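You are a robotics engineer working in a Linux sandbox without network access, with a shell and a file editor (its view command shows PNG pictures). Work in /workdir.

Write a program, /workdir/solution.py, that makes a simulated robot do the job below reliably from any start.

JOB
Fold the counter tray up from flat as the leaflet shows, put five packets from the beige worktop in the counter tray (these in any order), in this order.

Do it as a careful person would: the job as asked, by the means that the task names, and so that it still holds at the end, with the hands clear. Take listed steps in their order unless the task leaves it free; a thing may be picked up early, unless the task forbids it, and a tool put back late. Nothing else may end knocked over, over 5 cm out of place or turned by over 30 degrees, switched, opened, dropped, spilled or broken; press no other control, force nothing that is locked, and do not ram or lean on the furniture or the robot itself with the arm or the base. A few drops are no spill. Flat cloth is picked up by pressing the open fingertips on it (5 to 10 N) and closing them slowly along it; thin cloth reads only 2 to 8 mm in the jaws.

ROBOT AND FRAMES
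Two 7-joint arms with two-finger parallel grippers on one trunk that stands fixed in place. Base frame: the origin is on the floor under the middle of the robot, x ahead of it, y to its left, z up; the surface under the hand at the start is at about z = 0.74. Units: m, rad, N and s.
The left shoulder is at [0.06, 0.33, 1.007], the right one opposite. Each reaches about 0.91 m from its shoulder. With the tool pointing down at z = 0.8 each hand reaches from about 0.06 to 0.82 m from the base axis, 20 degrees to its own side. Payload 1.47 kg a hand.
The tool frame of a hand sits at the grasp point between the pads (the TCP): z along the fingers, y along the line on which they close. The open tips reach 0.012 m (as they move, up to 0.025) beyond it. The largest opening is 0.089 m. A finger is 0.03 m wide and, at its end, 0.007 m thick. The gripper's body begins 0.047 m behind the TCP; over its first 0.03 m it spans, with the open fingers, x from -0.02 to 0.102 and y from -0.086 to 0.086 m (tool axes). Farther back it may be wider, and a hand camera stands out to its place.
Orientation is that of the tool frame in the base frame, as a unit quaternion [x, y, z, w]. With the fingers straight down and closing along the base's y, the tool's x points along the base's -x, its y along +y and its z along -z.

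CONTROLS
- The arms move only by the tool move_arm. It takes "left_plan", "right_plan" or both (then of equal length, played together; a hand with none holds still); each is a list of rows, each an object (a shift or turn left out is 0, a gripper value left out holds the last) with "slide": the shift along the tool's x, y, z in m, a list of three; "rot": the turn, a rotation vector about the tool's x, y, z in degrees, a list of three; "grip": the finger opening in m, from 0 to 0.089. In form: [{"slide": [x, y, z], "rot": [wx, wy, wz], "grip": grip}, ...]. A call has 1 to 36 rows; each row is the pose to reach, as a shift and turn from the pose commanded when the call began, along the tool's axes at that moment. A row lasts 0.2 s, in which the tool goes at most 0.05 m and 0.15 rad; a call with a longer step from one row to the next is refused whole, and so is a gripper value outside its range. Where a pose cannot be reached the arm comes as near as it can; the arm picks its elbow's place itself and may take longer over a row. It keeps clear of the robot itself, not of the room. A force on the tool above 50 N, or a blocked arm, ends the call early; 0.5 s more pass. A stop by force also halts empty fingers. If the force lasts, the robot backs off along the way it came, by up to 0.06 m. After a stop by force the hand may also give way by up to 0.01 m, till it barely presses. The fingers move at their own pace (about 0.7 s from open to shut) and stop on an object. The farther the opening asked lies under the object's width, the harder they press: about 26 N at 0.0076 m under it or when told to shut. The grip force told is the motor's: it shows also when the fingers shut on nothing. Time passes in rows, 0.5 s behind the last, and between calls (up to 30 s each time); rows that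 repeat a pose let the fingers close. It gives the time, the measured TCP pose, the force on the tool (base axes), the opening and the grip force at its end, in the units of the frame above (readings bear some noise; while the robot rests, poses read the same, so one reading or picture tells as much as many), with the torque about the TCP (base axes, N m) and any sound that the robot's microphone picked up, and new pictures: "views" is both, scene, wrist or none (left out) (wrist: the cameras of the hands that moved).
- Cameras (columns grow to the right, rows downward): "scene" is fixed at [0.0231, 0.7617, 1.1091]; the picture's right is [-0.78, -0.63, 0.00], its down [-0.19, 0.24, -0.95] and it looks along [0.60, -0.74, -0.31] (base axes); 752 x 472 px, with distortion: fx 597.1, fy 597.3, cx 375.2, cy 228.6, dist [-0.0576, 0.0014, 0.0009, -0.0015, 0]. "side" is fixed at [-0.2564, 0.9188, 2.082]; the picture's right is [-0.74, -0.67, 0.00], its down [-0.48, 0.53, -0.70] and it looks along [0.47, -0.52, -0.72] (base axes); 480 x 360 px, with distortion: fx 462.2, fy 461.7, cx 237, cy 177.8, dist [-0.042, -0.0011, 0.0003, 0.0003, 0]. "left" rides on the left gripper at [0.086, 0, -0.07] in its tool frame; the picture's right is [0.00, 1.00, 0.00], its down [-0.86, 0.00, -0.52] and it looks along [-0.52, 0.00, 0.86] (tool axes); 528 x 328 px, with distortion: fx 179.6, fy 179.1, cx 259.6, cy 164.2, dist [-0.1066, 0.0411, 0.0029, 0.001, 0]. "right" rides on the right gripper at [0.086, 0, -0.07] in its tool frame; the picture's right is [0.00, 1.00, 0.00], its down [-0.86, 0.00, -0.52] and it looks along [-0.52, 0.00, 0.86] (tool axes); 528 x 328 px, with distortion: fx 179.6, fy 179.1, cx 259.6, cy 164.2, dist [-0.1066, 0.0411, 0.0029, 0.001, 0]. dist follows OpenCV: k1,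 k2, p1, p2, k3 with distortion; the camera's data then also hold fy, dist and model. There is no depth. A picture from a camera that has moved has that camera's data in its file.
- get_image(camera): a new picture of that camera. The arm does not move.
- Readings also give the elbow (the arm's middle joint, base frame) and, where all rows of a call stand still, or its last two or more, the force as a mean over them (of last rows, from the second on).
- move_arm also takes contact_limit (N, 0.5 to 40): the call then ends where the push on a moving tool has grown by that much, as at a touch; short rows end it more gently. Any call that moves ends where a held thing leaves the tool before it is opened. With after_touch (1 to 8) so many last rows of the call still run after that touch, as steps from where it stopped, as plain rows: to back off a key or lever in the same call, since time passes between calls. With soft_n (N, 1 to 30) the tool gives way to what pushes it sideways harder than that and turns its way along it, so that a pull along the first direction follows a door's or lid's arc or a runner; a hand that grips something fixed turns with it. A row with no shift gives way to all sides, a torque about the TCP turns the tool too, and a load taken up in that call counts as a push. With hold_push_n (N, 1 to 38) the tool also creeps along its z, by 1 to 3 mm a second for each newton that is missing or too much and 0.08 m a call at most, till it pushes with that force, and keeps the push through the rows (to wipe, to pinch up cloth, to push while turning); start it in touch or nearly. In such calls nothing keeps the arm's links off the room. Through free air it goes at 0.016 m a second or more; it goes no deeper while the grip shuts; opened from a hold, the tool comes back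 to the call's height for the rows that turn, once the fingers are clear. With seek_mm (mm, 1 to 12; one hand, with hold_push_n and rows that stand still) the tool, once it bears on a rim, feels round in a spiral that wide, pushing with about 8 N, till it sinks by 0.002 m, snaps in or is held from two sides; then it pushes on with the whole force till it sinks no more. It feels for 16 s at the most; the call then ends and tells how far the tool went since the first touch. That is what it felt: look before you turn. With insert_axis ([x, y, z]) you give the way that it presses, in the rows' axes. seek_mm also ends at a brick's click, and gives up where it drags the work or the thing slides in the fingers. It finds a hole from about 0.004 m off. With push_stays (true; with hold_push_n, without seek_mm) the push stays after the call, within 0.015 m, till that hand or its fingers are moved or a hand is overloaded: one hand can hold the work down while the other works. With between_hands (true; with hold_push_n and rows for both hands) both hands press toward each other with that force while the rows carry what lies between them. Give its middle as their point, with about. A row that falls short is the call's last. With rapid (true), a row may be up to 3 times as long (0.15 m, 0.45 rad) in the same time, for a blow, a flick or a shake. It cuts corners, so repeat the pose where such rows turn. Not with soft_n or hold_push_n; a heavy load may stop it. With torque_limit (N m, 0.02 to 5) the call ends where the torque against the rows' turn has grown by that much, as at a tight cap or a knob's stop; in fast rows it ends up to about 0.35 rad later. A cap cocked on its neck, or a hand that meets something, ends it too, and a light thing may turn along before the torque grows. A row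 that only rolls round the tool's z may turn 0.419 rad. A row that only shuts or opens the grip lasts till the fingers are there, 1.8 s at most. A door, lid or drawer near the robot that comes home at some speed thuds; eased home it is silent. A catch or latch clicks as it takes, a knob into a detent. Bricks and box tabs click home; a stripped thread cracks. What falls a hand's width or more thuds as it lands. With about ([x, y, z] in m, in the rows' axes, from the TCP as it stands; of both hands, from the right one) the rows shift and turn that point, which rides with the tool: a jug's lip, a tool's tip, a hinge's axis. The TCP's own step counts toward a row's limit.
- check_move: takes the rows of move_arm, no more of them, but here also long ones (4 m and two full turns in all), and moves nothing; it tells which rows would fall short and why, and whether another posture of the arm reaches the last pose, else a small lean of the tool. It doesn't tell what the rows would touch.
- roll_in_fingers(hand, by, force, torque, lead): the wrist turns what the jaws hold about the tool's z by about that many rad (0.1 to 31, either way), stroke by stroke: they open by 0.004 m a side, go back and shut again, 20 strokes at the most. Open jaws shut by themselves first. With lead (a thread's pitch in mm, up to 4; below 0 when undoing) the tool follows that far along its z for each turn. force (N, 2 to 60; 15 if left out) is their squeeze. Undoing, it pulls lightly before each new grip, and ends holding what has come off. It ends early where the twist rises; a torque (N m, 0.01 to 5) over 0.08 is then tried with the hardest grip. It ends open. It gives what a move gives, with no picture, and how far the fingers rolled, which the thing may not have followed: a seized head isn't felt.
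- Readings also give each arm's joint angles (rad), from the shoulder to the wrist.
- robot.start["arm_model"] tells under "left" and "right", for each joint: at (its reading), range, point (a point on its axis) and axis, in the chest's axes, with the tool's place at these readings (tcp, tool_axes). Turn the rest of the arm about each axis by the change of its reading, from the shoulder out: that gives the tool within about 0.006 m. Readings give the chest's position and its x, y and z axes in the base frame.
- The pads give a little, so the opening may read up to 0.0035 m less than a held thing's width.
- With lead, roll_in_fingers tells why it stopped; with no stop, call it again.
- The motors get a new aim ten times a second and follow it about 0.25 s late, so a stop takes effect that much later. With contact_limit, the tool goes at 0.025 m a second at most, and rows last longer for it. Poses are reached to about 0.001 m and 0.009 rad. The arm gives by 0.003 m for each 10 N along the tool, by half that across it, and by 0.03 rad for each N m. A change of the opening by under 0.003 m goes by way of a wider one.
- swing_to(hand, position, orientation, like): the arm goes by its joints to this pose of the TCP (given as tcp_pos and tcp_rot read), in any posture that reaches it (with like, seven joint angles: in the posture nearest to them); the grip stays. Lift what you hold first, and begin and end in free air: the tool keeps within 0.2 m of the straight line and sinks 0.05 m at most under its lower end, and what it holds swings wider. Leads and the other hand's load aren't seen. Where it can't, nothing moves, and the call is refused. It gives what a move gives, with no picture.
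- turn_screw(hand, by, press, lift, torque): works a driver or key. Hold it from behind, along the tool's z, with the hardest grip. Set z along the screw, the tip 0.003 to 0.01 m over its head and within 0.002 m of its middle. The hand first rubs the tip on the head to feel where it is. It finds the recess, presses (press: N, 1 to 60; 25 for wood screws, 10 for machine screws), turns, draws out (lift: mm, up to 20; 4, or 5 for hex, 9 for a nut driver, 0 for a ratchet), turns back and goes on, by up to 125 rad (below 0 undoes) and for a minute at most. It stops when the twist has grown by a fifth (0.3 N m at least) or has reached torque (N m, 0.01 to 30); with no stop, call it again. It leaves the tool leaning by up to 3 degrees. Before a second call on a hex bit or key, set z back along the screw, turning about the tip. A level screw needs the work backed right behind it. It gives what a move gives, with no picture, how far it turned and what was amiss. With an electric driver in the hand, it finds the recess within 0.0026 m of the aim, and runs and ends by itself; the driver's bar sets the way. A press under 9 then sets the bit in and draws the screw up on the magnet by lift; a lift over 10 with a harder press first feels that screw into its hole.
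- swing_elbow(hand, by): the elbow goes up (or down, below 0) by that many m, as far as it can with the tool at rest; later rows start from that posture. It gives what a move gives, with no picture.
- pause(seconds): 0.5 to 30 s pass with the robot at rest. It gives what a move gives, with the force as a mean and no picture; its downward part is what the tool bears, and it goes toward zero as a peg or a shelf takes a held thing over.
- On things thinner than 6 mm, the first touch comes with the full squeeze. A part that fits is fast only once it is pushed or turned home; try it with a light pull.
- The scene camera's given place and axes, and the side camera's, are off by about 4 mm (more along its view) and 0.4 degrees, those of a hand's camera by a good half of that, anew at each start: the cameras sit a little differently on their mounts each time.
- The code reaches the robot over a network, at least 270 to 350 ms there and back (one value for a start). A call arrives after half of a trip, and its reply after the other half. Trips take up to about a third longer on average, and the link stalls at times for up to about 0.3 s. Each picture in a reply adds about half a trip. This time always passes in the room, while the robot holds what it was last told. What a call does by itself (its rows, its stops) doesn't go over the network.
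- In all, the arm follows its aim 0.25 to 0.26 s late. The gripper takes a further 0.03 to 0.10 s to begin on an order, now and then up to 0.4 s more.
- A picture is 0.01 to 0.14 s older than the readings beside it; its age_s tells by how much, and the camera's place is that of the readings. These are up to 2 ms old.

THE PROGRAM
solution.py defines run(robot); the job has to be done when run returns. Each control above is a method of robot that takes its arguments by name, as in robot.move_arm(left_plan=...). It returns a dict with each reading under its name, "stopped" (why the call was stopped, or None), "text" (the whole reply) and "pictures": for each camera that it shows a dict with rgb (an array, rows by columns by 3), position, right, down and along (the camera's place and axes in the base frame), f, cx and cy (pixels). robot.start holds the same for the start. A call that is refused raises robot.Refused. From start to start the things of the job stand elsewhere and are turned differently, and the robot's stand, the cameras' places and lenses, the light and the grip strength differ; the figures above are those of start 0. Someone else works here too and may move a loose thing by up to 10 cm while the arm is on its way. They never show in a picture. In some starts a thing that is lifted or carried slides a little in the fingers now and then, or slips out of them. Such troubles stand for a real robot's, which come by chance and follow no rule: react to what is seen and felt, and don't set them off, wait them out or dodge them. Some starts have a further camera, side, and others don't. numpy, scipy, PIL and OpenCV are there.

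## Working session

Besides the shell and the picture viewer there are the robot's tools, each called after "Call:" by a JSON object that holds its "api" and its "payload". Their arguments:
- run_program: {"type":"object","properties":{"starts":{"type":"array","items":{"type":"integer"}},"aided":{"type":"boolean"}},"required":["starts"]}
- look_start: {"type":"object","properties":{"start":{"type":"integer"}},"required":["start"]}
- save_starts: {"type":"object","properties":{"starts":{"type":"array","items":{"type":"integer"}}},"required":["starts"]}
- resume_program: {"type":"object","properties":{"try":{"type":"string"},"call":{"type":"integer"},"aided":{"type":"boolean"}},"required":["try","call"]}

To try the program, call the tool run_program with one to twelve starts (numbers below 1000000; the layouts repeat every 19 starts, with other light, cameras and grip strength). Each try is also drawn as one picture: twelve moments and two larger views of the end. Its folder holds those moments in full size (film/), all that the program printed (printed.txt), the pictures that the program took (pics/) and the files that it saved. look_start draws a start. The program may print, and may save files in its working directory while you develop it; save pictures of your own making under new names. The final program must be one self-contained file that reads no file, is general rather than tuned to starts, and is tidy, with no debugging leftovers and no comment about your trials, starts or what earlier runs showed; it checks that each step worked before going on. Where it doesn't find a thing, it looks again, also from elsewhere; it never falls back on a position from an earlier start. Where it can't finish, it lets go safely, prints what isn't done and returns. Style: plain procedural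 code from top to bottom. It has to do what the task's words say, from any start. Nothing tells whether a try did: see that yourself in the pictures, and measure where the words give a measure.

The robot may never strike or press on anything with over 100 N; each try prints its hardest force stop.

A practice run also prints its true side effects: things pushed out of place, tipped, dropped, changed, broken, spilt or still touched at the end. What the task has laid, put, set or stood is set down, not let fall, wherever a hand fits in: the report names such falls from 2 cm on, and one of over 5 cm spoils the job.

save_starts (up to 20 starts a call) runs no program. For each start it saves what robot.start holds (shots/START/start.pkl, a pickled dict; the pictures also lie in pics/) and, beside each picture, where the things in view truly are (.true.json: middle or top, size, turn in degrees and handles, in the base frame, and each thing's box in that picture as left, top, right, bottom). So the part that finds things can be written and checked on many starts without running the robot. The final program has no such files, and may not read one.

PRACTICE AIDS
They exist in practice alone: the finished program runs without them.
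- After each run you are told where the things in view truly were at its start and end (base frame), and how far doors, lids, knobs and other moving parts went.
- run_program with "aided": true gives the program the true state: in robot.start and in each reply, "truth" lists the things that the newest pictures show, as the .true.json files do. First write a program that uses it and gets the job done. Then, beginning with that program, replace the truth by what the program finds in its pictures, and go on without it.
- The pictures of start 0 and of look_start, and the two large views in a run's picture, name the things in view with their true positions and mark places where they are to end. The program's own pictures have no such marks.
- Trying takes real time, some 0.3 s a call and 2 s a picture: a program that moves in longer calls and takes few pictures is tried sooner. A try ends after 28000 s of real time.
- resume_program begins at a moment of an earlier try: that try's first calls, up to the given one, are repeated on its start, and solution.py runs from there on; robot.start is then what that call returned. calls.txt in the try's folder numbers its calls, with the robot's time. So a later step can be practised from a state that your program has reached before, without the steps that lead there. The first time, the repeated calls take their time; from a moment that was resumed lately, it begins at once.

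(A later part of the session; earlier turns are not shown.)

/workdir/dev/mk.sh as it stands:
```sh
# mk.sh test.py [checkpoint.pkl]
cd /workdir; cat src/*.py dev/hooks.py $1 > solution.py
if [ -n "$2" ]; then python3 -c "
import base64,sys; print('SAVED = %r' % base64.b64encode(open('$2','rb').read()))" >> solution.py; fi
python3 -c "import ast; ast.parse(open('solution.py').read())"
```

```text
truly, parts that move: counter tray left wall top turns from 90 (shut) to 0 (open) degrees: 0 at the start, 0 to 98 on the way, 94.9 at the end; counter tray left inner wall turns from 90 (shut) to 0 (open) degrees: 0 at the start, 0 to 109.3 on the way, 84.3 at the end; counter tray left outer wall turns from 90 (shut) to 0 (open) degrees: 0 at the start, 0 to 90.5 on the way, 89.5 at the end; counter tray left front ear turns from 90 (shut) to 0 (open) degrees: 0 at the start, -27.7 to 155.8 on the way, 89.6 at the end; counter tray left back ear turns from 90 (shut) to 0 (open) degrees: 0 at the start, -18.4 to 149.1 on the way, 89.6 at the end; counter tray right inner wall turns from 90 (shut) to 0 (open) degrees: 0 at the start, 0 to 108.8 on the way, 85 at the end; counter tray right wall top turns from 90 (shut) to 0 (open) degrees: 0 at the start, 0 to 98.7 on the way, 94.2 at the end; counter tray right outer wall turns from 90 (shut) to 0 (open) degrees: 0 at the start, -0.1 to 92.2 on the way, 89.5 at the end
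The tray is folded and locked, and five packets lie in it.

start 106: the program ran to its end; ended at 834 s after 390 calls; force stops 0; side effects: none; picture: runs/129_start106/film.png
truly, at the start (base frame, m): counter tray middle [0.554, -0.014, 0.741], turned -92.0 degrees; packet middle [0.693, 0.258, 0.76], turned -98.0 degrees; counter tray inside top [0.558, -0.014, 0.743], turned -92.0 degrees; packet middle [0.473, 0.312, 0.76], turned -98.0 degrees; packet middle [0.448, -0.35, 0.76], turned -110.0 degrees; packet middle [0.69, -0.396, 0.76], turned -114.0 degrees; packet middle [0.385, 0.3, 0.76], turned -92.0 degrees; counter tray right front ear middle [0.447, -0.195, 0.741], turned to 0.0 degrees (shut 90.0, open 0.0); counter tray left front ear middle [0.457, 0.173, 0.741], turned to 0.0 degrees (shut 90.0, open 0.0); counter tray right outer wall middle [0.548, -0.194, 0.741], turned to 0.0 degrees (shut 90.0, open 0.0); counter tray right wall top middle [0.548, -0.224, 0.741], turned to 0.0 degrees (shut 90.0, open 0.0); counter tray left outer wall middle [0.559, 0.166, 0.741], turned to 0.0 degrees (shut 90.0, open 0.0); counter tray left wall top middle [0.56, 0.196, 0.741], turned to 0.0 degrees (shut 90.0, open 0.0); counter tray right inner wall middle [0.547, -0.253, 0.741], turned to 0.0 degrees (shut 90.0, open 0.0); counter tray left inner wall middle [0.56, 0.225, 0.741], turned to 0.0 degrees (shut 90.0, open 0.0); counter tray front wall middle [0.45, -0.011, 0.741], turned to 0.0 degrees (shut 90.0, open 0.0)
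truly, at the end (base frame, m): counter tray middle [0.497, 0.0, 0.741], turned -101.0 degrees; packet middle [0.458, -0.041, 0.763], turned -11.0 degrees; counter tray inside top [0.501, -0.001, 0.743], turned -101.0 degrees; packet middle [0.544, 0.089, 0.763], turned 169.0 degrees; packet middle [0.524, -0.005, 0.763], turned 169.0 degrees; packet middle [0.475, 0.052, 0.763], turned 169.0 degrees; packet middle [0.504, -0.098, 0.763], turned -11.0 degrees; counter tray right wall top middle [0.469, -0.147, 0.794], turned to 94.0 degrees (shut 90.0, open 0.0); counter tray left wall top middle [0.525, 0.148, 0.794], turned to 94.7 degrees (shut 90.0, open 0.0); counter tray right outer wall middle [0.468, -0.151, 0.768], turned to 89.5 degrees (shut 90.0, open 0.0); counter tray left outer wall middle [0.526, 0.151, 0.768], turned to 89.5 degrees (shut 90.0, open 0.0); counter tray right inner wall middle [0.469, -0.144, 0.768], turned to 85.2 degrees (shut 90.0, open 0.0); counter tray right front ear middle [0.426, -0.139, 0.769], turned to 89.6 degrees (shut 90.0, open 0.0); counter tray right back ear middle [0.512, -0.155, 0.769], turned to 89.6 degrees (shut 90.0, open 0.0); counter tray left inner wall middle [0.525, 0.144, 0.768], turned to 84.5 degrees (shut 90.0, open 0.0); counter tray left back ear middle [0.568, 0.139, 0.769], turned to 89.6 degrees (shut 90.0, open 0.0)
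truly, parts that move: counter tray right front ear turns from 90 (shut) to 0 (open) degrees: 0 at the start, -20.5 to 146.8 on the way, 89.6 at the end; counter tray left front ear turns from 90 (shut) to 0 (open) degrees: 0 at the start, -20.5 to 151.9 on the way, 89.6 at the end; counter tray right outer wall turns from 90 (shut) to 0 (open) degrees: 0 at the start, 0 to 90.5 on the way, 89.5 at the end; counter tray right wall top turns from 90 (shut) to 0 (open) degrees: 0 at the start, 0 to 98.6 on the way, 94 at the end; counter tray left outer wall turns from 90 (shut) to 0 (open) degrees: 0 at the start, -0.1 to 92.4 on the way, 89.5 at the end; counter tray left wall top turns from 90 (shut) to 0 (open) degrees: 0 at the start, 0 to 98.6 on the way, 94.7 at the end; counter tray right inner wall turns from 90 (shut) to 0 (open) degrees: 0 at the start, 0 to 108.7 on the way, 85.2 at the end; counter tray left inner wall turns from 90 (shut) to 0 (open) degrees: 0 at the start, 0 to 106.6 on the way, 84.5 at the end
The tray is folded and locked, and five packets lie in it.

start 107: the program ran to its end; ended at 1057 s after 526 calls; force stops 0; side effects: none; picture: runs/129_start107/film.png
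truly, at the start (base frame, m): counter tray middle [0.617, 0.003, 0.741], turned -95.0 degrees; packet middle [0.504, 0.363, 0.76], turned -77.0 degrees; counter tray inside top [0.621, 0.002, 0.743], turned -95.0 degrees; packet middle [0.715, -0.289, 0.76], turned -120.0 degrees; packet middle [0.499, -0.338, 0.76], turned -122.0 degrees; packet middle [0.433, 0.334, 0.76], turned -91.0 degrees; packet middle [0.768, 0.327, 0.76], turned -49.0 degrees; counter tray right front ear middle [0.499, -0.172, 0.741], turned to 0.0 degrees (shut 90.0, open 0.0); counter tray left front ear middle [0.531, 0.195, 0.741], turned to 0.0 degrees (shut 90.0, open 0.0); counter tray right outer wall middle [0.601, -0.177, 0.741], turned to 0.0 degrees (shut 90.0, open 0.0); counter tray front wall middle [0.514, 0.012, 0.741], turned to 0.0 degrees (shut 90.0, open 0.0); counter tray right wall top middle [0.598, -0.206, 0.741], turned to 0.0 degrees (shut 90.0, open 0.0); counter tray right inner wall middle [0.596, -0.236, 0.741], turned to 0.0 degrees (shut 90.0, open 0.0); counter tray left outer wall middle [0.632, 0.182, 0.741], turned to 0.0 degrees (shut 90.0, open 0.0); counter tray left wall top middle [0.635, 0.212, 0.741], turned to 0.0 degrees (shut 90.0, open 0.0); counter tray left inner wall middle [0.637, 0.241, 0.741], turned to 0.0 degrees (shut 90.0, open 0.0)
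truly, at the end (base frame, m): counter tray middle [0.504, -0.109, 0.741], turned -104.0 degrees; packet middle [0.51, -0.209, 0.763], turned -14.0 degrees; counter tray inside top [0.508, -0.11, 0.743], turned -104.0 degrees; packet middle [0.463, -0.148, 0.763], turned -13.0 degrees; packet middle [0.53, -0.118, 0.763], turned 166.0 degrees; packet middle [0.489, -0.055, 0.763], turned 166.0 degrees; packet middle [0.553, -0.021, 0.763], turned 166.0 degrees; counter tray right wall top middle [0.468, -0.255, 0.794], turned to 94.2 degrees (shut 90.0, open 0.0); counter tray left wall top middle [0.539, 0.037, 0.794], turned to 93.8 degrees (shut 90.0, open 0.0); counter tray right outer wall middle [0.468, -0.258, 0.768], turned to 89.5 degrees (shut 90.0, open 0.0); counter tray left outer wall middle [0.54, 0.041, 0.768], turned to 89.5 degrees (shut 90.0, open 0.0); counter tray right inner wall middle [0.469, -0.251, 0.768], turned to 85.0 degrees (shut 90.0, open 0.0); counter tray left inner wall middle [0.538, 0.034, 0.768], turned to 85.4 degrees (shut 90.0, open 0.0); counter tray right back ear middle [0.511, -0.265, 0.769], turned to 89.6 degrees (shut 90.0, open 0.0); counter tray right front ear middle [0.426, -0.244, 0.769], turned to 89.6 degrees (shut 90.0, open 0.0); counter tray left front ear middle [0.496, 0.048, 0.769], turned to 89.6 degrees (shut 90.0, open 0.0)
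truly, parts that move: counter tray right front ear turns from 90 (shut) to 0 (open) degrees: 0 at the start, -18.3 to 148.6 on the way, 89.6 at the end; counter tray left front ear turns from 90 (shut) to 0 (open) degrees: 0 at the start, -18.3 to 145.8 on the way, 89.6 at the end; counter tray right outer wall turns from 90 (shut) to 0 (open) degrees: 0 at the start, 0 to 90.5 on the way, 89.5 at the end; counter tray front wall turns from 90 (shut) to 0 (open) degrees: 0 at the start, 0 to 144.2 on the way, 86.1 at the end; counter tray right wall top turns from 90 (shut) to 0 (open) degrees: 0 at the start, -0.1 to 97.8 on the way, 94.2 at the end; counter tray right inner wall turns from 90 (shut) to 0 (open) degrees: 0 at the start, 0 to 107.3 on the way, 85 at the end; counter tray left outer wall turns from 90 (shut) to 0 (open) degrees: 0 at the start, -0.1 to 91.8 on the way, 89.5 at the end; counter tray left wall top turns from 90 (shut) to 0 (open) degrees: 0 at the start, 0 to 97.9 on the way, 93.8 at the end
The tray is folded and locked, and five packets lie in it.

start 108: the program ran to its end; ended at 879 s after 415 calls; force stops 0; side effects: none; picture: runs/129_start108/film.png
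truly, at the start (base frame, m): counter tray middle [0.585, 0.008, 0.741], turned -91.0 degrees; packet middle [0.463, 0.286, 0.76], turned -81.0 degrees; counter tray inside top [0.589, 0.008, 0.743], turned -91.0 degrees; packet middle [0.653, -0.437, 0.76], turned -61.0 degrees; packet middle [0.457, -0.302, 0.76], turned -79.0 degrees; packet middle [0.541, 0.342, 0.76], turned -91.0 degrees; packet middle [0.735, 0.294, 0.76], turned -80.0 degrees; counter tray right front ear middle [0.48, -0.174, 0.741], turned to 0.0 degrees (shut 90.0, open 0.0); counter tray right outer wall middle [0.581, -0.172, 0.741], turned to 0.0 degrees (shut 90.0, open 0.0); counter tray front wall middle [0.482, 0.01, 0.741], turned to 0.0 degrees (shut 90.0, open 0.0); counter tray right wall top middle [0.581, -0.202, 0.741], turned to 0.0 degrees (shut 90.0, open 0.0); counter tray right inner wall middle [0.58, -0.231, 0.741], turned to 0.0 degrees (shut 90.0, open 0.0); counter tray left front ear middle [0.487, 0.194, 0.741], turned to 0.0 degrees (shut 90.0, open 0.0); counter tray left outer wall middle [0.589, 0.188, 0.741], turned to 0.0 degrees (shut 90.0, open 0.0); counter tray left wall top middle [0.589, 0.218, 0.741], turned to 0.0 degrees (shut 90.0, open 0.0); counter tray left inner wall middle [0.59, 0.247, 0.741], turned to 0.0 degrees (shut 90.0, open 0.0)
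truly, at the end (base frame, m): counter tray middle [0.496, -0.008, 0.741], turned -104.0 degrees; packet middle [0.459, -0.046, 0.763], turned -14.0 degrees; counter tray inside top [0.5, -0.009, 0.743], turned -104.0 degrees; packet middle [0.479, 0.043, 0.763], turned 166.0 degrees; packet middle [0.548, 0.078, 0.763], turned 167.0 degrees; packet middle [0.522, -0.012, 0.763], turned 166.0 degrees; packet middle [0.5, -0.109, 0.763], turned -13.0 degrees; counter tray right wall top middle [0.461, -0.154, 0.794], turned to 92.2 degrees (shut 90.0, open 0.0); counter tray left wall top middle [0.531, 0.138, 0.794], turned to 94.1 degrees (shut 90.0, open 0.0); counter tray left outer wall middle [0.532, 0.142, 0.768], turned to 89.5 degrees (shut 90.0, open 0.0); counter tray right outer wall middle [0.46, -0.157, 0.768], turned to 89.4 degrees (shut 90.0, open 0.0); counter tray right inner wall middle [0.461, -0.15, 0.768], turned to 87.0 degrees (shut 90.0, open 0.0); counter tray left inner wall middle [0.53, 0.135, 0.768], turned to 85.2 degrees (shut 90.0, open 0.0); counter tray left back ear middle [0.574, 0.128, 0.769], turned to 89.6 degrees (shut 90.0, open 0.0); counter tray right back ear middle [0.503, -0.164, 0.769], turned to 89.6 degrees (shut 90.0, open 0.0); counter tray right front ear middle [0.418, -0.143, 0.769], turned to 89.6 degrees (shut 90.0, open 0.0)
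truly, parts that move: counter tray right front ear turns from 90 (shut) to 0 (open) degrees: 0 at the start, -16.6 to 148.2 on the way, 89.6 at the end; counter tray right outer wall turns from 90 (shut) to 0 (open) degrees: 0 at the start, 0 to 90.5 on the way, 89.4 at the end; counter tray front wall turns from 90 (shut) to 0 (open) degrees: 0 at the start, 0 to 143.5 on the way, 86 at the end; counter tray right wall top turns from 90 (shut) to 0 (open) degrees: 0 at the start, 0 to 97.8 on the way, 92.2 at the end; counter tray right inner wall turns from 90 (shut) to 0 (open) degrees: 0 at the start, 0 to 108.1 on the way, 87 at the end; counter tray left front ear turns from 90 (shut) to 0 (open) degrees: 0 at the start, -16.6 to 151.8 on the way, 89.6 at the end; counter tray left outer wall turns from 90 (shut) to 0 (open) degrees: 0 at the start, -0.1 to 92.8 on the way, 89.5 at the end; counter tray left wall top turns from 90 (shut) to 0 (open) degrees: 0 at the start, 0 to 98.2 on the way, 94.1 at the end
The tray is folded and locked, and five packets lie in it.

start 109: the program ran to its end; ended at 840 s after 417 calls; force stops 0; side effects: none; picture: runs/129_start109/film.png
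truly, at the start (base frame, m): counter tray middle [0.482, 0.109, 0.741], turned -89.0 degrees; packet middle [0.669, 0.262, 0.76], turned -88.0 degrees; counter tray inside top [0.486, 0.109, 0.743], turned -89.0 degrees; packet middle [0.52, 0.41, 0.76], turned -94.0 degrees; packet middle [0.458, -0.248, 0.76], turned -70.0 degrees; packet middle [0.593, -0.199, 0.76], turned -125.0 degrees; packet middle [0.441, 0.435, 0.76], turned -73.0 degrees; counter tray right wall top middle [0.485, -0.101, 0.741], turned to 0.0 degrees (shut 90.0, open 0.0); counter tray right inner wall middle [0.486, -0.13, 0.741], turned to 0.0 degrees (shut 90.0, open 0.0); counter tray right outer wall middle [0.485, -0.071, 0.741], turned to 0.0 degrees (shut 90.0, open 0.0); counter tray right front ear middle [0.383, -0.077, 0.741], turned to 0.0 degrees (shut 90.0, open 0.0); counter tray left outer wall middle [0.478, 0.289, 0.741], turned to 0.0 degrees (shut 90.0, open 0.0); counter tray left wall top middle [0.478, 0.319, 0.741], turned to 0.0 degrees (shut 90.0, open 0.0); counter tray left inner wall middle [0.477, 0.348, 0.741], turned to 0.0 degrees (shut 90.0, open 0.0); counter tray left front ear middle [0.377, 0.291, 0.741], turned to 0.0 degrees (shut 90.0, open 0.0); counter tray right back ear middle [0.587, -0.074, 0.741], turned to 0.0 degrees (shut 90.0, open 0.0)
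truly, at the end (base frame, m): counter tray middle [0.447, 0.06, 0.741], turned -101.0 degrees; packet middle [0.412, 0.018, 0.763], turned -11.0 degrees; counter tray inside top [0.451, 0.059, 0.743], turned -101.0 degrees; packet middle [0.495, 0.148, 0.763], turned 169.0 degrees; packet middle [0.456, -0.039, 0.763], turned -11.0 degrees; packet middle [0.474, 0.056, 0.763], turned 164.0 degrees; packet middle [0.432, 0.111, 0.763], turned 169.0 degrees; counter tray right wall top middle [0.418, -0.087, 0.794], turned to 94.8 degrees (shut 90.0, open 0.0); counter tray left wall top middle [0.476, 0.207, 0.794], turned to 94.6 degrees (shut 90.0, open 0.0); counter tray right outer wall middle [0.417, -0.091, 0.768], turned to 89.5 degrees (shut 90.0, open 0.0); counter tray left outer wall middle [0.477, 0.21, 0.768], turned to 89.5 degrees (shut 90.0, open 0.0); counter tray right inner wall middle [0.418, -0.084, 0.768], turned to 84.4 degrees (shut 90.0, open 0.0); counter tray left inner wall middle [0.475, 0.203, 0.768], turned to 84.6 degrees (shut 90.0, open 0.0); counter tray right back ear middle [0.459, -0.096, 0.768], turned to 89.6 degrees (shut 90.0, open 0.0); counter tray right front ear middle [0.375, -0.079, 0.769], turned to 89.6 degrees (shut 90.0, open 0.0); counter tray left back ear middle [0.518, 0.199, 0.768], turned to 89.6 degrees (shut 90.0, open 0.0)
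truly, parts that move: counter tray right wall top turns from 90 (shut) to 0 (open) degrees: 0 at the start, 0 to 99.4 on the way, 94.8 at the end; counter tray right inner wall turns from 90 (shut) to 0 (open) degrees: 0 at the start, 0 to 108.1 on the way, 84.4 at the end; counter tray right outer wall turns from 90 (shut) to 0 (open) degrees: 0 at the start, 0 to 90.5 on the way, 89.5 at the end; counter tray right front ear turns from 90 (shut) to 0 (open) degrees: 0 at the start, -21 to 149.8 on the way, 89.6 at the end; counter tray left outer wall turns from 90 (shut) to 0 (open) degrees: 0 at the start, -0.1 to 92.1 on the way, 89.5 at the end; counter tray left wall top turns from 90 (shut) to 0 (open) degrees: 0 at the start, 0 to 98.1 on the way, 94.6 at the end; counter tray left inner wall turns from 90 (shut) to 0 (open) degrees: 0 at the start, 0 to 111.2 on the way, 84.6 at the end; counter tray left front ear turns from 90 (shut) to 0 (open) degrees: 0 at the start, -21 to 150.3 on the way, 89.6 at the end
The tray is folded and locked, and five packets lie in it.
```

View /workdir/runs/129_start104/film.png

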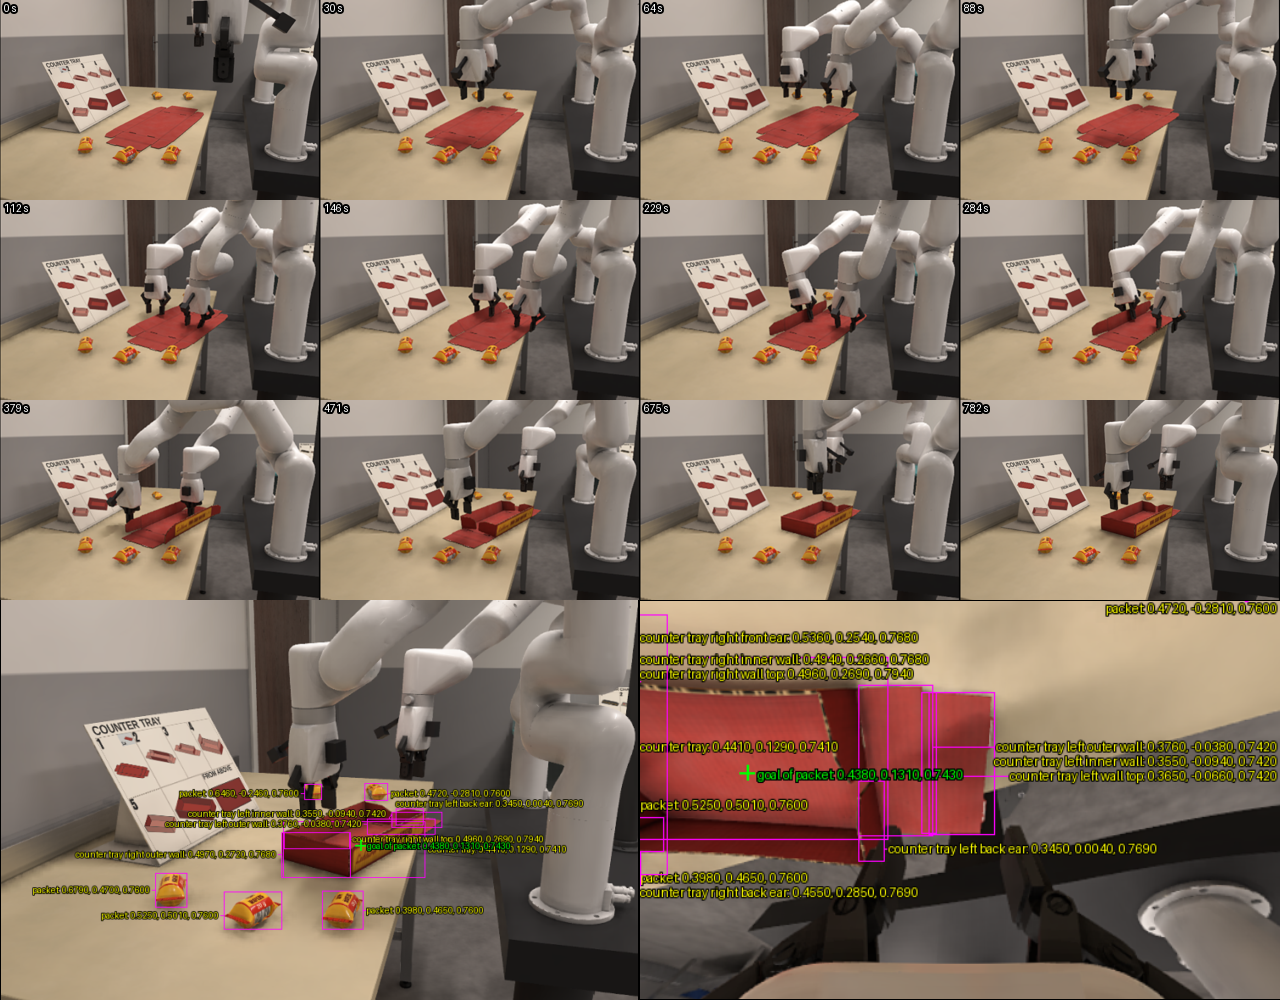

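```bash
cd /workdir && ls runs/129_start104 runs/129_start104/pics | tail -30; sed -n 225,330p runs/129_start104/calls.txt | cut -c1-170; cat dev/hooks.py dev/full.py
```

```text
440_right.json
440_right.png
444_left.json
444_left.png
445_right.json
445_right.png
448_left.json
448_left.png
449_right.json
449_right.png
451_left.json
451_left.png
452_right.json
452_right.png
454_left.json
454_left.png
455_right.json
455_right.png
457_left.json
457_left.png
458_right.json
458_right.png
461_left.json
461_left.png
462_right.json
462_right.png
465_left.json
465_left.png
466_right.json
466_right.png
225 427.9 s move_arm
226 431.1 s move_arm
227 434.7 s move_arm
228 440.5 s pause
229 443.1 s move_arm
230 445.7 s move_arm
231 448.9 s move_arm
232 452.5 s move_arm
233 458.3 s pause
234 460.9 s move_arm
235 463.5 s move_arm
236 464.5 s move_arm
237 464.8 s get_image
238 465.3 s get_image
239 470.5 s move_arm
240 471.5 s move_arm
241 471.8 s get_image
242 472.3 s get_image
243 476.8 s move_arm
244 477.8 s move_arm
245 478.8 s move_arm
246 479.8 s move_arm
247 480.8 s move_arm
248 482.4 s move_arm
249 483.8 s move_arm
250 484.8 s move_arm
251 487.5 s move_arm
252 489.2 s move_arm
253 490.6 s move_arm
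254 494.2 s move_arm
255 495.3 s move_arm
256 495.5 s get_image
257 496.0 s get_image
258 499.0 s move_arm
259 500.0 s move_arm
260 500.3 s get_image
261 504.0 s move_arm
262 505.9 s move_arm
263 506.9 s move_arm
264 507.9 s move_arm
265 508.9 s move_arm
266 509.2 s get_image
267 513.2 s move_arm
268 514.2 s move_arm
269 517.2 s move_arm
270 518.3 s move_arm
271 520.0 s move_arm
272 528.0 s move_arm
273 529.5 s move_arm
274 532.3 s move_arm
275 535.4 s move_arm
276 540.8 s move_arm
277 542.2 s move_arm
278 545.1 s move_arm
279 546.7 s move_arm
280 550.3 s move_arm
281 551.3 s move_arm
282 553.1 s move_arm
283 554.3 s move_arm
284 555.8 s move_arm
285 557.4 s move_arm
286 559.6 s move_arm
287 562.8 s move_arm
288 564.6 s move_arm
289 568.3 s move_arm
290 569.3 s move_arm
291 569.6 s get_image
292 570.1 s get_image
293 574.7 s move_arm
294 575.7 s move_arm
295 576.0 s get_image
296 576.5 s get_image
297 577.8 s move_arm
298 578.8 s move_arm
299 582.4 s move_arm
300 582.7 s get_image
301 583.2 s get_image
302 593.2 s move_arm
303 594.2 s move_arm
304 594.5 s get_image
305 594.9 s get_image
306 598.7 s move_arm
307 599.0 s get_image
308 599.5 s get_image
309 603.2 s move_arm
310 603.5 s get_image
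311 604.0 s get_image
312 607.8 s move_arm
313 608.1 s get_image
314 608.5 s get_image
315 610.9 s move_arm
316 611.2 s get_image
317 611.7 s get_image
318 616.1 s move_arm
319 616.5 s get_image
320 616.9 s get_image
321 618.2 s move_arm
322 619.2 s move_arm
323 622.8 s move_arm
324 623.1 s get_image
325 623.6 s get_image
326 633.2 s move_arm
327 633.5 s get_image
328 634.0 s get_image
329 637.8 s move_arm
330 638.1 s get_image

# ======================================================== dev hooks
import sys, pickle, base64, time as _time
np.set_printoptions(precision=1, suppress=True, linewidth=250)
_LOG = open('log.txt', 'w')
D = dict(calls=0, truth={}, packets=[], verbose=True, scene=False, seen=set())
def log(*a): print(*a, file=_LOG, flush=True)
def _wrap(a): return (a + np.pi / 2) % np.pi - np.pi / 2
def _note(r):
    tr = r.get('truth')
    if not tr: return
    if isinstance(tr, dict): tr = tr.get('things', tr)
    D['prev_packets'] = D.get('now_packets', []); D['now_packets'] = [t for t in tr if t['name'] == 'packet']; D['last_packets'] = D['now_packets'] + D['prev_packets']
    for t in tr:
        if t['name'] == 'packet': D['packets'] = [p for p in D['packets'] if np.hypot(p['centre'][0] - t['centre'][0], p['centre'][1] - t['centre'][1]) > 0.03] + [t]
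        else: D['truth'][t['name']] = t
def _pl(t): return np.array([t['centre'][0], t['centre'][1], _wrap(np.radians(t['yaw'] - 90))])
def _err(a, b): return np.r_[(a[:2] - b[:2]) * 1000, np.degrees(_wrap(a[2] - b[2]))]
def true_folds():
    T = D['truth']
    if 'counter tray' not in T: return {}
    c, u, v = axes(_pl(T['counter tray'])); f = {}
    for n, t in T.items():
        if 'now' not in t: continue
        d = np.array(t['pivot']) - c; e, s = int(np.sign(d @ u)), int(np.sign(d @ v))
        k = ('ear', s, e) if 'ear' in n else ('outer', e) if 'outer' in n else ('inner', e) if 'inner' in n else ('top', e) if 'top' in n else ('wall', s)
        f[k] = t['now']
    return f
def angles():
    f = true_folds()
    if not f: return ''
    g = lambda *k: '%.0f' % f[k] if k in f else '?'
    return 'W %s %s | ' % (g('wall', 1), g('wall', -1)) + ' | '.join('%s E %s %s F %s %s %s' % (n, g('ear', 1, e), g('ear', -1, e), g('outer', e), g('top', e), g('inner', e)) for n, e in (('L', 1), ('R', -1))) + (' tilt %s' % D['truth']['counter tray']['tilt'] if D['truth']['counter tray']['tilt'] else '')
def tray_err():
    return str(_err(state['tray'], _pl(D['truth']['counter tray']))) if 'counter tray' in D['truth'] and 'tray' in state else ''
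class Spy:
    def __init__(s, robot): s._r = robot; s.start = robot.start; s.Refused = robot.Refused; _note(robot.start)
    def __getattr__(s, n):
        f = getattr(s._r, n)
        def g(**kw):
            r = f(**kw); D['calls'] += 1; _note(r)
            if r.get('heard'): log('      heard', r['heard'])
            if r.get('stopped'): log('      STOP', D['calls'], r['stopped'][:130])
            if n != 'check_move' and 'out of reach' in r.get('text', ''): log('      REACH', [l for l in r['text'].split('\n') if 'out of reach' in l][0][:220])
            return r
        return g
_move = move
def move(ways, step=0.04, **options):
    fr = sys._getframe(1); who = '%s:%d' % (fr.f_code.co_name, fr.f_lineno - fr.f_code.co_firstlineno)
    try: return _move(ways, step, **options)
    finally:
        if D['verbose'] and fr.f_code.co_name not in ('travel', 'feel_down'):
            if D['scene']: state['robot'].get_image(camera='scene')
            c, u, v = axes(state['tray']) if 'tray' in state else (0, np.eye(3)[1], np.eye(3)[0]); B = np.array([u, v, UP])
            log('   %d %s' % (D['calls'], who), ' | '.join('%s e%s f%s g%.1f/%.0f' % (h[0], B @ (measured(h)[0] - ways[h][-1][0]) * 1000 if h in ways else '', np.round(B @ force_on(h)).astype(int), measured(h)[2] * 1000, state['reply'][h + '_gripper_force']) for h in HANDS if h in ways or np.linalg.norm(force_on(h)) > 3).replace('  ', ' ').replace('[ ', '['), angles() if D['scene'] else '')
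def _logged(name, after):
    f = globals()[name]
    def g(*a, **k):
        r = f(*a, **k); after(r, *a, **k); return r
    globals()[name] = g
_logged('locate_tray', lambda r, free=(): log('  located', D['calls'], np.round(state['tray'] * (1000, 1000, 57.3)).astype(int), 'err', tray_err(), D['fit'], ' '.join('%s=%.0f' % (''.join(map(str, k)), state['folds'][k]) for k in sorted({*free, ('wall', 1), ('wall', -1)})), '||', angles()))
_logged('confirm_tray', lambda r, hands: log('  confirmed err', tray_err(), D['fit']))
_logged('feel_down', lambda r, poses: log('  felt', {h[0]: round(1000 * x, 1) for h, x in r.items()}))
def packet_errs():
    return [np.round(min((_err(q, _pl(t)) for t in D['packets']), key=lambda e: np.hypot(*e[:2]))).astype(int) for q in state['packets']] if D['packets'] else len(state['packets'])
_logged('survey', lambda r: log('survey', np.round(state['tray'] * (1000, 1000, 57.3)).astype(int), 'err', tray_err(), 'mounts', *[m * 1000 for m in state['mount'].values()], 'packets', *np.atleast_1d(packet_errs())))
def checkpoint(name):
    log('== %s call %d t=%.0f' % (name, D['calls'], state['reply']['time']))
    pickle.dump((D['calls'], {k: v for k, v in state.items() if k not in ('robot', 'reply')}), open('cp_%d.pkl' % D['calls'], 'wb'))
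_begin = begin
def begin(robot):
    _begin(Spy(robot))
    if 'SAVED' in globals():
        D['calls'], saved = pickle.loads(base64.b64decode(SAVED)); state.update(saved); state['taken'] = {}; D['steps'] = 0
        state['reply'] = state['robot'].pause(seconds=0.5)
_fit_outline = fit_outline
def fit_outline(*a, **k):
    r = _fit_outline(*a, **k); D['fit'] = 'share %.2f sd %s' % (r[2], r[1][:3] * (1000, 1000, 57.3)); return r
_fit_tray = fit_tray
def fit_tray(views, place, free=(), mounts=False):
    r = _fit_tray(views, place, free, mounts)
    if r is None or D.get('dump'):
        if r is None: log('  NOFIT', D['calls'], D['fit'], angles())
        pickle.dump(([{k: (x.astype(np.float16) if getattr(x, 'ndim', 0) == 2 and x.size > 100 else x) for k, x in w.items()} for w in views], place, free, {k: v for k, v in state.items() if k not in ('robot', 'reply')}, D['truth']), open('fit_%d.pkl' % D['calls'], 'wb'))
    return r
def dump_views(name, views):
    pickle.dump((views, {k: v for k, v in state.items() if k not in ('robot', 'reply')}, D['truth'], D.get('last_packets', [])), open('%s_%d.pkl' % (name, D['calls']), 'wb'))

_persist = persist
def persist(step, arguments, tries):
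    name = step.__name__ + str(arguments or '')
    D['steps'] = D.get('steps', 0) + 1
    if D['steps'] <= state.get('done_steps', 0): return
    if D['steps'] > D.get('stop_after', 99): raise Failed('dev stop')
    _persist(step, arguments, tries); state['done_steps'] = D['steps']; checkpoint(name + ' ' + angles())
_let_go = let_go
def let_go():
    import traceback; e = sys.exc_info()[1]
    log('FAILED', D['calls'], e, [(f.name, f.lineno) for f in traceback.extract_tb(e.__traceback__)][1:5] if e else '', angles()); state['robot'].get_image(camera='scene'); log('   now', angles()); _let_go()
_find_inside = find_inside
def find_inside(views):
    r = _find_inside(views)
    if D.get('dump_inside', True): dump_views('inside', [{k: (x.astype(np.float16) if getattr(x, 'ndim', 0) == 2 and x.size > 100 else x) for k, x in w.items()} for w in views])
    log('  inside', len(r), *[np.round(min((_err(q, _pl(t)) for t in D['last_packets']), key=lambda e: np.hypot(*e[:2]))).astype(int) for q in r] if D.get('last_packets') else []); return r
_logged('take_stock', lambda r: log('  stock', len(state['inside']), *[np.round(p * (1000, 1000, 57.3)).astype(int) for p in state['packets']]))
_logged('park', lambda r, i, places: log('  parked', np.round(state['packets'][i] * (1000, 1000, 57.3)).astype(int)))
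_logged('working_place', lambda r: log('  working place', np.round(r[0] * (1000, 1000, 57.3)).astype(int), r[1]))
_logged('plan_slots', lambda r: log('  slots %.3f' % r[1], *[np.round(p * (1000, 1000, 57.3)).astype(int) for p in r[0]]))
def joint_log():
    _g = Spy.__getattr__
    def getattr_(s, n):
        f = _g(s, n)
        def g(**kw):
            r = f(**kw)
            if n in ('move_arm', 'pause'):
                log('    J', D['calls'], *['%s %s p %s F %s' % (h[0], np.round(np.degrees(r[h + '_joint angles']), 1), np.round(np.array(r[h + '_tcp_pos']) * 1000, 1), np.round(r[h + '_contact_force']).astype(int)) for h in HANDS])
            return r
        return g
    Spy.__getattr__ = getattr_
def tray_z():
    T = D['truth']; t = T.get('counter tray')
    return 'z %.1f' % ((t['centre'][2] - 0.7415) * 1000) if t else ''
def pads(hand):
    p, R, g = measured(hand); c, u, v = axes(_pl(D['truth']['counter tray'])); out = u * SIDE[hand]
    y = R[:, 1] * np.sign(R[:, 1] @ out); tip = p + R[:, 2] * tip_length(g) - c
    return 'in(%.0f,%.0f) out(%.0f,%.0f) lean %.0f' % (*[1000 * x for q in (tip - y * g / 2, tip + y * g / 2) for x in (q @ out, q[2])], np.degrees(np.arcsin(-R[:, 2] @ out)))
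def flap_state(hand):
    f = true_folds(); a = [f.get((k, SIDE[hand]), np.nan) for k in FLAP]; L = flap_line(*a) * 1000
    return 'F %.0f %.0f %.0f edge(%.0f,%.0f) E %.0f %.0f tilt %s %s' % (*a, *L[3], f.get(('ear', 1, SIDE[hand]), np.nan), f.get(('ear', -1, SIDE[hand]), np.nan), D['truth']['counter tray']['tilt'], tray_z())
def show(hand, tag=''):
    state['robot'].get_image(camera='scene'); c, u, v = axes(state['tray'])
    log('  *', D['calls'], tag, pads(hand), 'f', np.round(np.array([u * SIDE[hand], v, UP]) @ force_on(hand)).astype(int), 'g%.1f/%.0f' % (measured(hand)[2] * 1000, state['reply'][hand + '_gripper_force']), flap_state(hand), 'tray', tray_err())
def rowwise(hand, poses, step, tag='', every=1):
    rows = short_rows([{hand: p} for p in poses], step)
    for i in range(0, len(rows), every):
        move({hand: [r[hand] for r in rows[i:i + every]]}, 0.05); show(hand, tag)
def sync(hand):
    D['verbose'] = False
    state['robot'].get_image(camera='scene')
    state['aim'] = {h: measured(h) for h in HANDS}
    state['tray'] = _pl(D['truth']['counter tray']); show(hand, 'start')
D['dump'] = False
```

```bash
cd /workdir && ls runs/129_start104/pics | grep png | awk 'NR>38 && NR<75' | tr '\n' ' '; cp solution.py dev/clean_129.py; sh dev/mk.sh dev/full.py
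```

```text
164_left.png 165_right.png 168_left.png 169_right.png 184_left.png 185_right.png 187_left.png 188_right.png 203_left.png 204_right.png 206_left.png 207_right.png 209_left.png 211_right.png 225_left.png 226_right.png 228_left.png 229_right.png 231_left.png 236_left.png 251_left.png 252_right.png 255_right.png 262_right.png 276_left.png 277_right.png 281_left.png 282_right.png 296_left.png 298_right.png 301_left.png 307_left.png 334_left.png 335_right.png 338_left.png 339_right.png 
```

Call:
{"api": "run_program", "payload": {"starts": [104], "aided": true}}

```text
start 104: the program ran to its end; ended at 752 s after 370 calls; force stops 0; side effects: none; picture: runs/130_start104/film.png
truly, at the start (base frame, m): counter tray middle [0.517, 0.157, 0.741], turned 77.0 degrees; packet middle [0.472, -0.281, 0.76], turned -61.0 degrees; counter tray inside top [0.513, 0.158, 0.743], turned 77.0 degrees; packet middle [0.525, 0.501, 0.76], turned -109.0 degrees; packet middle [0.646, -0.246, 0.76], turned -52.0 degrees; packet middle [0.398, 0.465, 0.76], turned -90.0 degrees; packet middle [0.679, 0.47, 0.76], turned -63.0 degrees; counter tray left back ear middle [0.377, -0.001, 0.741], turned to 0.0 degrees (shut 90.0, open 0.0); counter tray left inner wall middle [0.464, -0.077, 0.741], turned to 0.0 degrees (shut 90.0, open 0.0); counter tray left wall top middle [0.471, -0.048, 0.741], turned to 0.0 degrees (shut 90.0, open 0.0); counter tray left outer wall middle [0.477, -0.019, 0.741], turned to 0.0 degrees (shut 90.0, open 0.0); counter tray left front ear middle [0.576, -0.045, 0.741], turned to 0.0 degrees (shut 90.0, open 0.0); counter tray back wall middle [0.416, 0.179, 0.741], turned to 0.0 degrees (shut 90.0, open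 0.0); counter tray front wall middle [0.617, 0.134, 0.741], turned to 0.0 degrees (shut 90.0, open 0.0)
truly, at the end (base frame, m): counter tray middle [0.448, 0.142, 0.741], turned 68.0 degrees; packet middle [0.471, 0.127, 0.763], turned 157.0 degrees; counter tray inside top [0.444, 0.143, 0.743], turned 68.0 degrees; packet middle [0.441, 0.197, 0.763], turned 158.0 degrees; packet middle [0.511, 0.218, 0.763], turned 158.0 degrees; packet middle [0.402, 0.109, 0.763], turned -23.0 degrees; packet middle [0.439, 0.039, 0.763], turned -23.0 degrees; counter tray left wall top middle [0.39, 0.003, 0.794], turned to 93.2 degrees (shut 90.0, open 0.0); counter tray right wall top middle [0.505, 0.28, 0.794], turned to 94.8 degrees (shut 90.0, open 0.0); counter tray left outer wall middle [0.389, 0.0, 0.768], turned to 89.5 degrees (shut 90.0, open 0.0); counter tray right outer wall middle [0.507, 0.284, 0.768], turned to 89.5 degrees (shut 90.0, open 0.0); counter tray left inner wall middle [0.392, 0.006, 0.768], turned to 86.0 degrees (shut 90.0, open 0.0); counter tray right inner wall middle [0.504, 0.277, 0.768], turned to 84.4 degrees (shut 90.0, open 0.0); counter tray left front ear middle [0.431, -0.014, 0.769], turned to 89.6 degrees (shut 90.0, open 0.0); counter tray left back ear middle [0.35, 0.02, 0.769], turned to 89.6 degrees (shut 90.0, open 0.0); counter tray right front ear middle [0.545, 0.264, 0.769], turned to 89.6 degrees (shut 90.0, open 0.0)
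truly, parts that move: counter tray left back ear turns from 90 (shut) to 0 (open) degrees: 0 at the start, -17.9 to 154.6 on the way, 89.6 at the end; counter tray left inner wall turns from 90 (shut) to 0 (open) degrees: 0 at the start, 0 to 109.4 on the way, 86 at the end; counter tray left wall top turns from 90 (shut) to 0 (open) degrees: 0 at the start, 0 to 98.7 on the way, 93.2 at the end; counter tray left outer wall turns from 90 (shut) to 0 (open) degrees: 0 at the start, 0 to 90.5 on the way, 89.5 at the end; counter tray left front ear turns from 90 (shut) to 0 (open) degrees: 0 at the start, -27.8 to 156.5 on the way, 89.6 at the end; counter tray back wall turns from 90 (shut) to 0 (open) degrees: 0 at the start, -0.1 to 144 on the way, 86.3 at the end; counter tray front wall turns from 90 (shut) to 0 (open) degrees: 0 at the start, 0 to 148.1 on the way, 87.1 at the end; counter tray right back ear turns from 90 (shut) to 0 (open) degrees: 0 at the start, -17.9 to 155.2 on the way, 89.6 at the end
The tray is folded and locked, and five packets lie in it.
```

```bash
cd /workdir && grep -E 'survey|located|working|confirmed|NOFIT|FAILED|==|felt' runs/130_start104/log.txt | cut -c1-200 | head -70; ls runs/129_start104/pics | grep png | awk 'NR>70 && NR<95' | tr '\n' ' '
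```

```text
survey [516 156 -13] err [-0.6 -1.1  0.4] mounts [ 2.3 -1.  -0.3 -0.7  1.3 -2.4] [ 1.6  0.5  0.9  4.8 -1.6  2.4] packets [0 1 1] [ 2 -2 -1] [ 1 -3 -1] [-4 -2 -2] [ 2 -2  0]
== g W 0 0 | L E ? 0 F 0 0 0 | R E 0 0 F 0 0 0 call 13 t=24
  working place [470 130 -20] right
  located 16 [516 156 -13] err [-0.6 -0.9  0.4] share 1.00 sd [0.2 0.3 0.1] wall-1=0 wall1=0 || W 0 0 | L E 0 0 F 0 0 0 | R E 0 0 F 0 0 0
  confirmed err [ 0.1 -2.   0.4] share 0.99 sd [0.2 0.4 0.1]
  felt {'l': np.float64(-1.1), 'r': np.float64(-1.0)}
  located 33 [469 130 -20] err [-0.2 -0.9 -0.1] share 0.98 sd [0.3 0.3 0.1] wall-1=0 wall1=0 || W 0 0 | L E 0 0 F -0 0 0 | R E 0 0 F 0 0 0
  working place [469 130 -20] right
  located 37 [469 130 -20] err [-0.2 -1.  -0.1] share 0.98 sd [0.3 0.3 0.1] wall-1=0 wall1=0 || W 0 0 | L E 0 0 F -0 0 0 | R E 0 0 F 0 0 0
== make_room W 0 0 | L E 0 0 F -0 0 0 | R E 0 0 F 0 0 0 call 37 t=60
  confirmed err [-0.4 -0.4 -0.4] share 0.99 sd [0.5 1.2 0.1]
  felt {'l': np.float64(0.9), 'r': np.float64(-1.0)}
  located 56 [468 129 -21] err [ 0.2 -0.9  0.3] share 0.97 sd [0.3 0.3 0.1] wall-1=0 wall1=17 || W 19 0 | L E 0 0 F 0 0 0 | R E 0 0 F 0 0 0
  confirmed err [ 0.1 -1.4  0.3] share 0.99 sd [0.5 1.2 0.1]
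  felt {'l': np.float64(-1.1), 'r': np.float64(-2.3)}
  located 77 [475 125 -21] err [-0.  -0.6 -0.2] share 0.98 sd [0.3 0.3 0.1] wall-1=0 wall1=40 || W 43 0 | L E 0 0 F 0 0 0 | R E 0 0 F 0 0 0
  confirmed err [-0.1 -1.5 -0.3] share 0.99 sd [0.5 1.3 0.1]
  felt {'l': np.float64(0.6), 'r': np.float64(-0.9)}
  located 98 [473 125 -22] err [ 0.7 -0.9  0.2] share 0.99 sd [0.3 0.3 0.1] ear1-1=-13 ear11=-13 wall-1=0 wall1=88 || W 88 0 | L E -12 0 F 0 0 0 | R E -12 0 F 0 0 0
  confirmed err [ 0.2 -1.3 -0.2] share 1.00 sd [0.5 1.2 0.1]
  felt {'l': np.float64(0.7), 'r': np.float64(0.4)}
  located 114 [459 133 -22] err [ 0.3 -0.8  0.4] share 0.99 sd [0.3 0.3 0.1] wall-1=21 wall1=88 || W 88 20 | L E -12 0 F 0 0 0 | R E -12 0 F 0 0 -0
  confirmed err [-0.5 -0.3  0.2] share 1.00 sd [0.5 1.2 0.1]
  felt {'r': np.float64(0.5), 'l': np.float64(-0.8)}
  located 130 [450 136 -22] err [ 0.3 -0.8  0.2] share 0.98 sd [0.3 0.3 0.1] wall-1=38 wall1=88 || W 88 41 | L E -12 0 F 0 0 0 | R E -12 0 F 0 0 -0
  confirmed err [ 0.2 -0.8 -0.4] share 0.99 sd [0.5 1.3 0.1]
  felt {'l': np.float64(0.7), 'r': np.float64(0.6)}
  located 147 [451 136 -23] err [ 0.3 -0.6  0.1] share 0.99 sd [0.3 0.3 0.1] ear-1-1=-9 ear-11=-6 wall-1=85 wall1=88 || W 88 86 | L E -12 -6 F 0 0 0 | R E -12 -6 F 0 -0 -0
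== fold_walls W 88 86 | L E -12 -6 F 0 0 0 | R E -12 -6 F 0 -0 -0 call 147 t=296
  working place [451 136 -23] left
  located 151 [451 136 -23] err [ 0.1 -0.6  0.1] share 1.00 sd [0.3 0.3 0.1] wall-1=85 wall1=88 || W 88 86 | L E -12 -6 F 0 0 0 | R E -12 -6 F 0 -0 -0
== make_room W 88 86 | L E -12 -6 F 0 0 0 | R E -12 -6 F 0 -0 -0 call 151 t=300
  confirmed err [ 0.6 -0.1  0.1] share 0.99 sd [0.5 0.4 0.2]
  confirmed err [ 0.4 -0.2  0.1] share 0.99 sd [0.5 0.4 0.2]
  located 173 [451 136 -23] err [ 0.1 -1.1  0.2] share 0.98 sd [0.3 0.3 0.1] ear-11=86 ear11=86 wall-1=80 wall1=83 || W 84 81 | L E 89 90 F 0 0 0 | R E -12 -6 F 0 -0 -0
== fold_ears('left',) W 84 81 | L E 89 90 F 0 0 0 | R E -12 -6 F 0 -0 -0 call 173 t=354
  confirmed err [-0.5 -1.7  0.2] share 1.00 sd [0.5 0.4 0.2]
  confirmed err [-0.3 -1.7  0.3] share 0.99 sd [0.5 0.4 0.2]
  located 196 [450 136 -23] err [ 0.6 -1.2  0.1] share 0.99 sd [0.3 0.3 0.1] ear-1-1=86 ear1-1=86 wall-1=81 wall1=83 || W 84 82 | L E 89 90 F 0 0 0 | R E 91 90 F 0 -0 -0
== fold_ears('right',) W 84 82 | L E 89 90 F 0 0 0 | R E 91 90 F 0 -0 -0 call 196 t=406
  confirmed err [1.2 0.2 0.1] share 1.00 sd [0.2 0.4 0.1]
  felt {'l': np.float64(0.5), 'r': np.float64(-0.8)}
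  located 214 [448 136 -23] err [ 0.4 -0.7  0.3] share 0.99 sd [0.3 0.3 0.1] wall-1=80 wall1=83 || W 84 82 | L E 89 90 F 0 1 13 | R E 91 90 F 0 0 0
  confirmed err [ 0.6 -0.4  0.3] share 1.00 sd [0.5 0.4 0.2]
  confirmed err [ 0.7 -0.3  0.3] share 1.00 sd [0.5 0.4 0.2]
  located 245 [449 136 -23] err [ 0.6 -1.4  0.4] share 0.98 sd [0.6 0.4 0.1] wall-1=85 wall1=87 || W 86 82 | L E 90 90 F 90 95 84 | R E 90 89 F 0 0 0
== fold_end('left',) W 86 82 | L E 90 90 F 90 95 84 | R E 90 89 F 0 0 0 call 245 t=505
  confirmed err [0.2 0.7 0.7] share 0.97 sd [0.4 0.3 0.1]
  felt {'l': np.float64(-1.1), 'r': np.float64(-1.1)}
  located 261 [449 139 -23] err [ 1.4 -1.1  0.4] share 0.98 sd [0.6 0.4 0.2] wall-1=84 wall1=87 || W 86 82 | L E 90 90 F 90 95 84 | R E 90 89 F 0 4 12
  confirmed err [ 1.1 -1.4  0.5] share 0.95 sd [0.5 0.4 0.2]
  confirmed err [ 0.6 -1.3  0.5] share 0.95 sd [0.5 0.4 0.2]
  located 292 [449 141 -22] err [ 0.8 -1.1 -0.4] share 1.00 sd [0.7 0.4 0.2] wall-1=85 wall1=87 || W 86 86 | L E 90 90 F 90 95 84 | R E 90 90 F 90 93 86
== fold_end('right',) W 86 86 | L E 90 90 F 90 95 84 | R E 90 90 F 90 93 86 call 292 t=603
  confirmed err [-1.6 -2.5 -0.5] share 0.95 sd [0.2 0.3 0.1]
  confirmed err [-1.4 -1.7 -0.6] share 0.97 sd [0.1 0.2 0.1]
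  confirmed err [-1.  -0.9 -0.5] share 0.94 sd [0.2 0.3 0.1]
  confirmed err [-0.7 -1.9 -0.5] share 0.99 sd [0.1 0.2 0.1]
  confirmed err [-0.8 -1.7 -0.5] share 0.98 sd [0.3 0.3 0.1]
  located 366 [449 141 -22] err [ 0.7 -1.2 -0.4] share 1.00 sd [0.7 0.4 0.2] wall-1=85 wall1=88 || W 87 86 | L E 90 90 F 90 95 84 | R E 90 90 F 90 93 86
== fill_tray W 87 86 | L E 90 90 F 90 95 84 | R E 90 90 F 90 93 86 call 369 t=747
334_left.png 335_right.png 338_left.png 339_right.png 343_left.png 344_right.png 348_left.png 349_right.png 351_left.png 352_right.png 354_left.png 355_right.png 357_left.png 358_right.png 360_left.png 361_right.png 363_left.png 364_right.png 368_left.png 369_right.png 372_left.png 373_right.png 375_left.png 376_right.png 
```

```bash
cd /workdir && python3 - <<'EOF'
import cv2,numpy as np
ims=[cv2.imread(f'runs/129_start104/pics/{n}.png') for n in ('334_left','335_right','338_left','339_right')]
cv2.imwrite('tmp/v104.png',np.vstack([np.hstack(ims[:2]),np.hstack(ims[2:])]))
EOF
```

```text
(no output)
```

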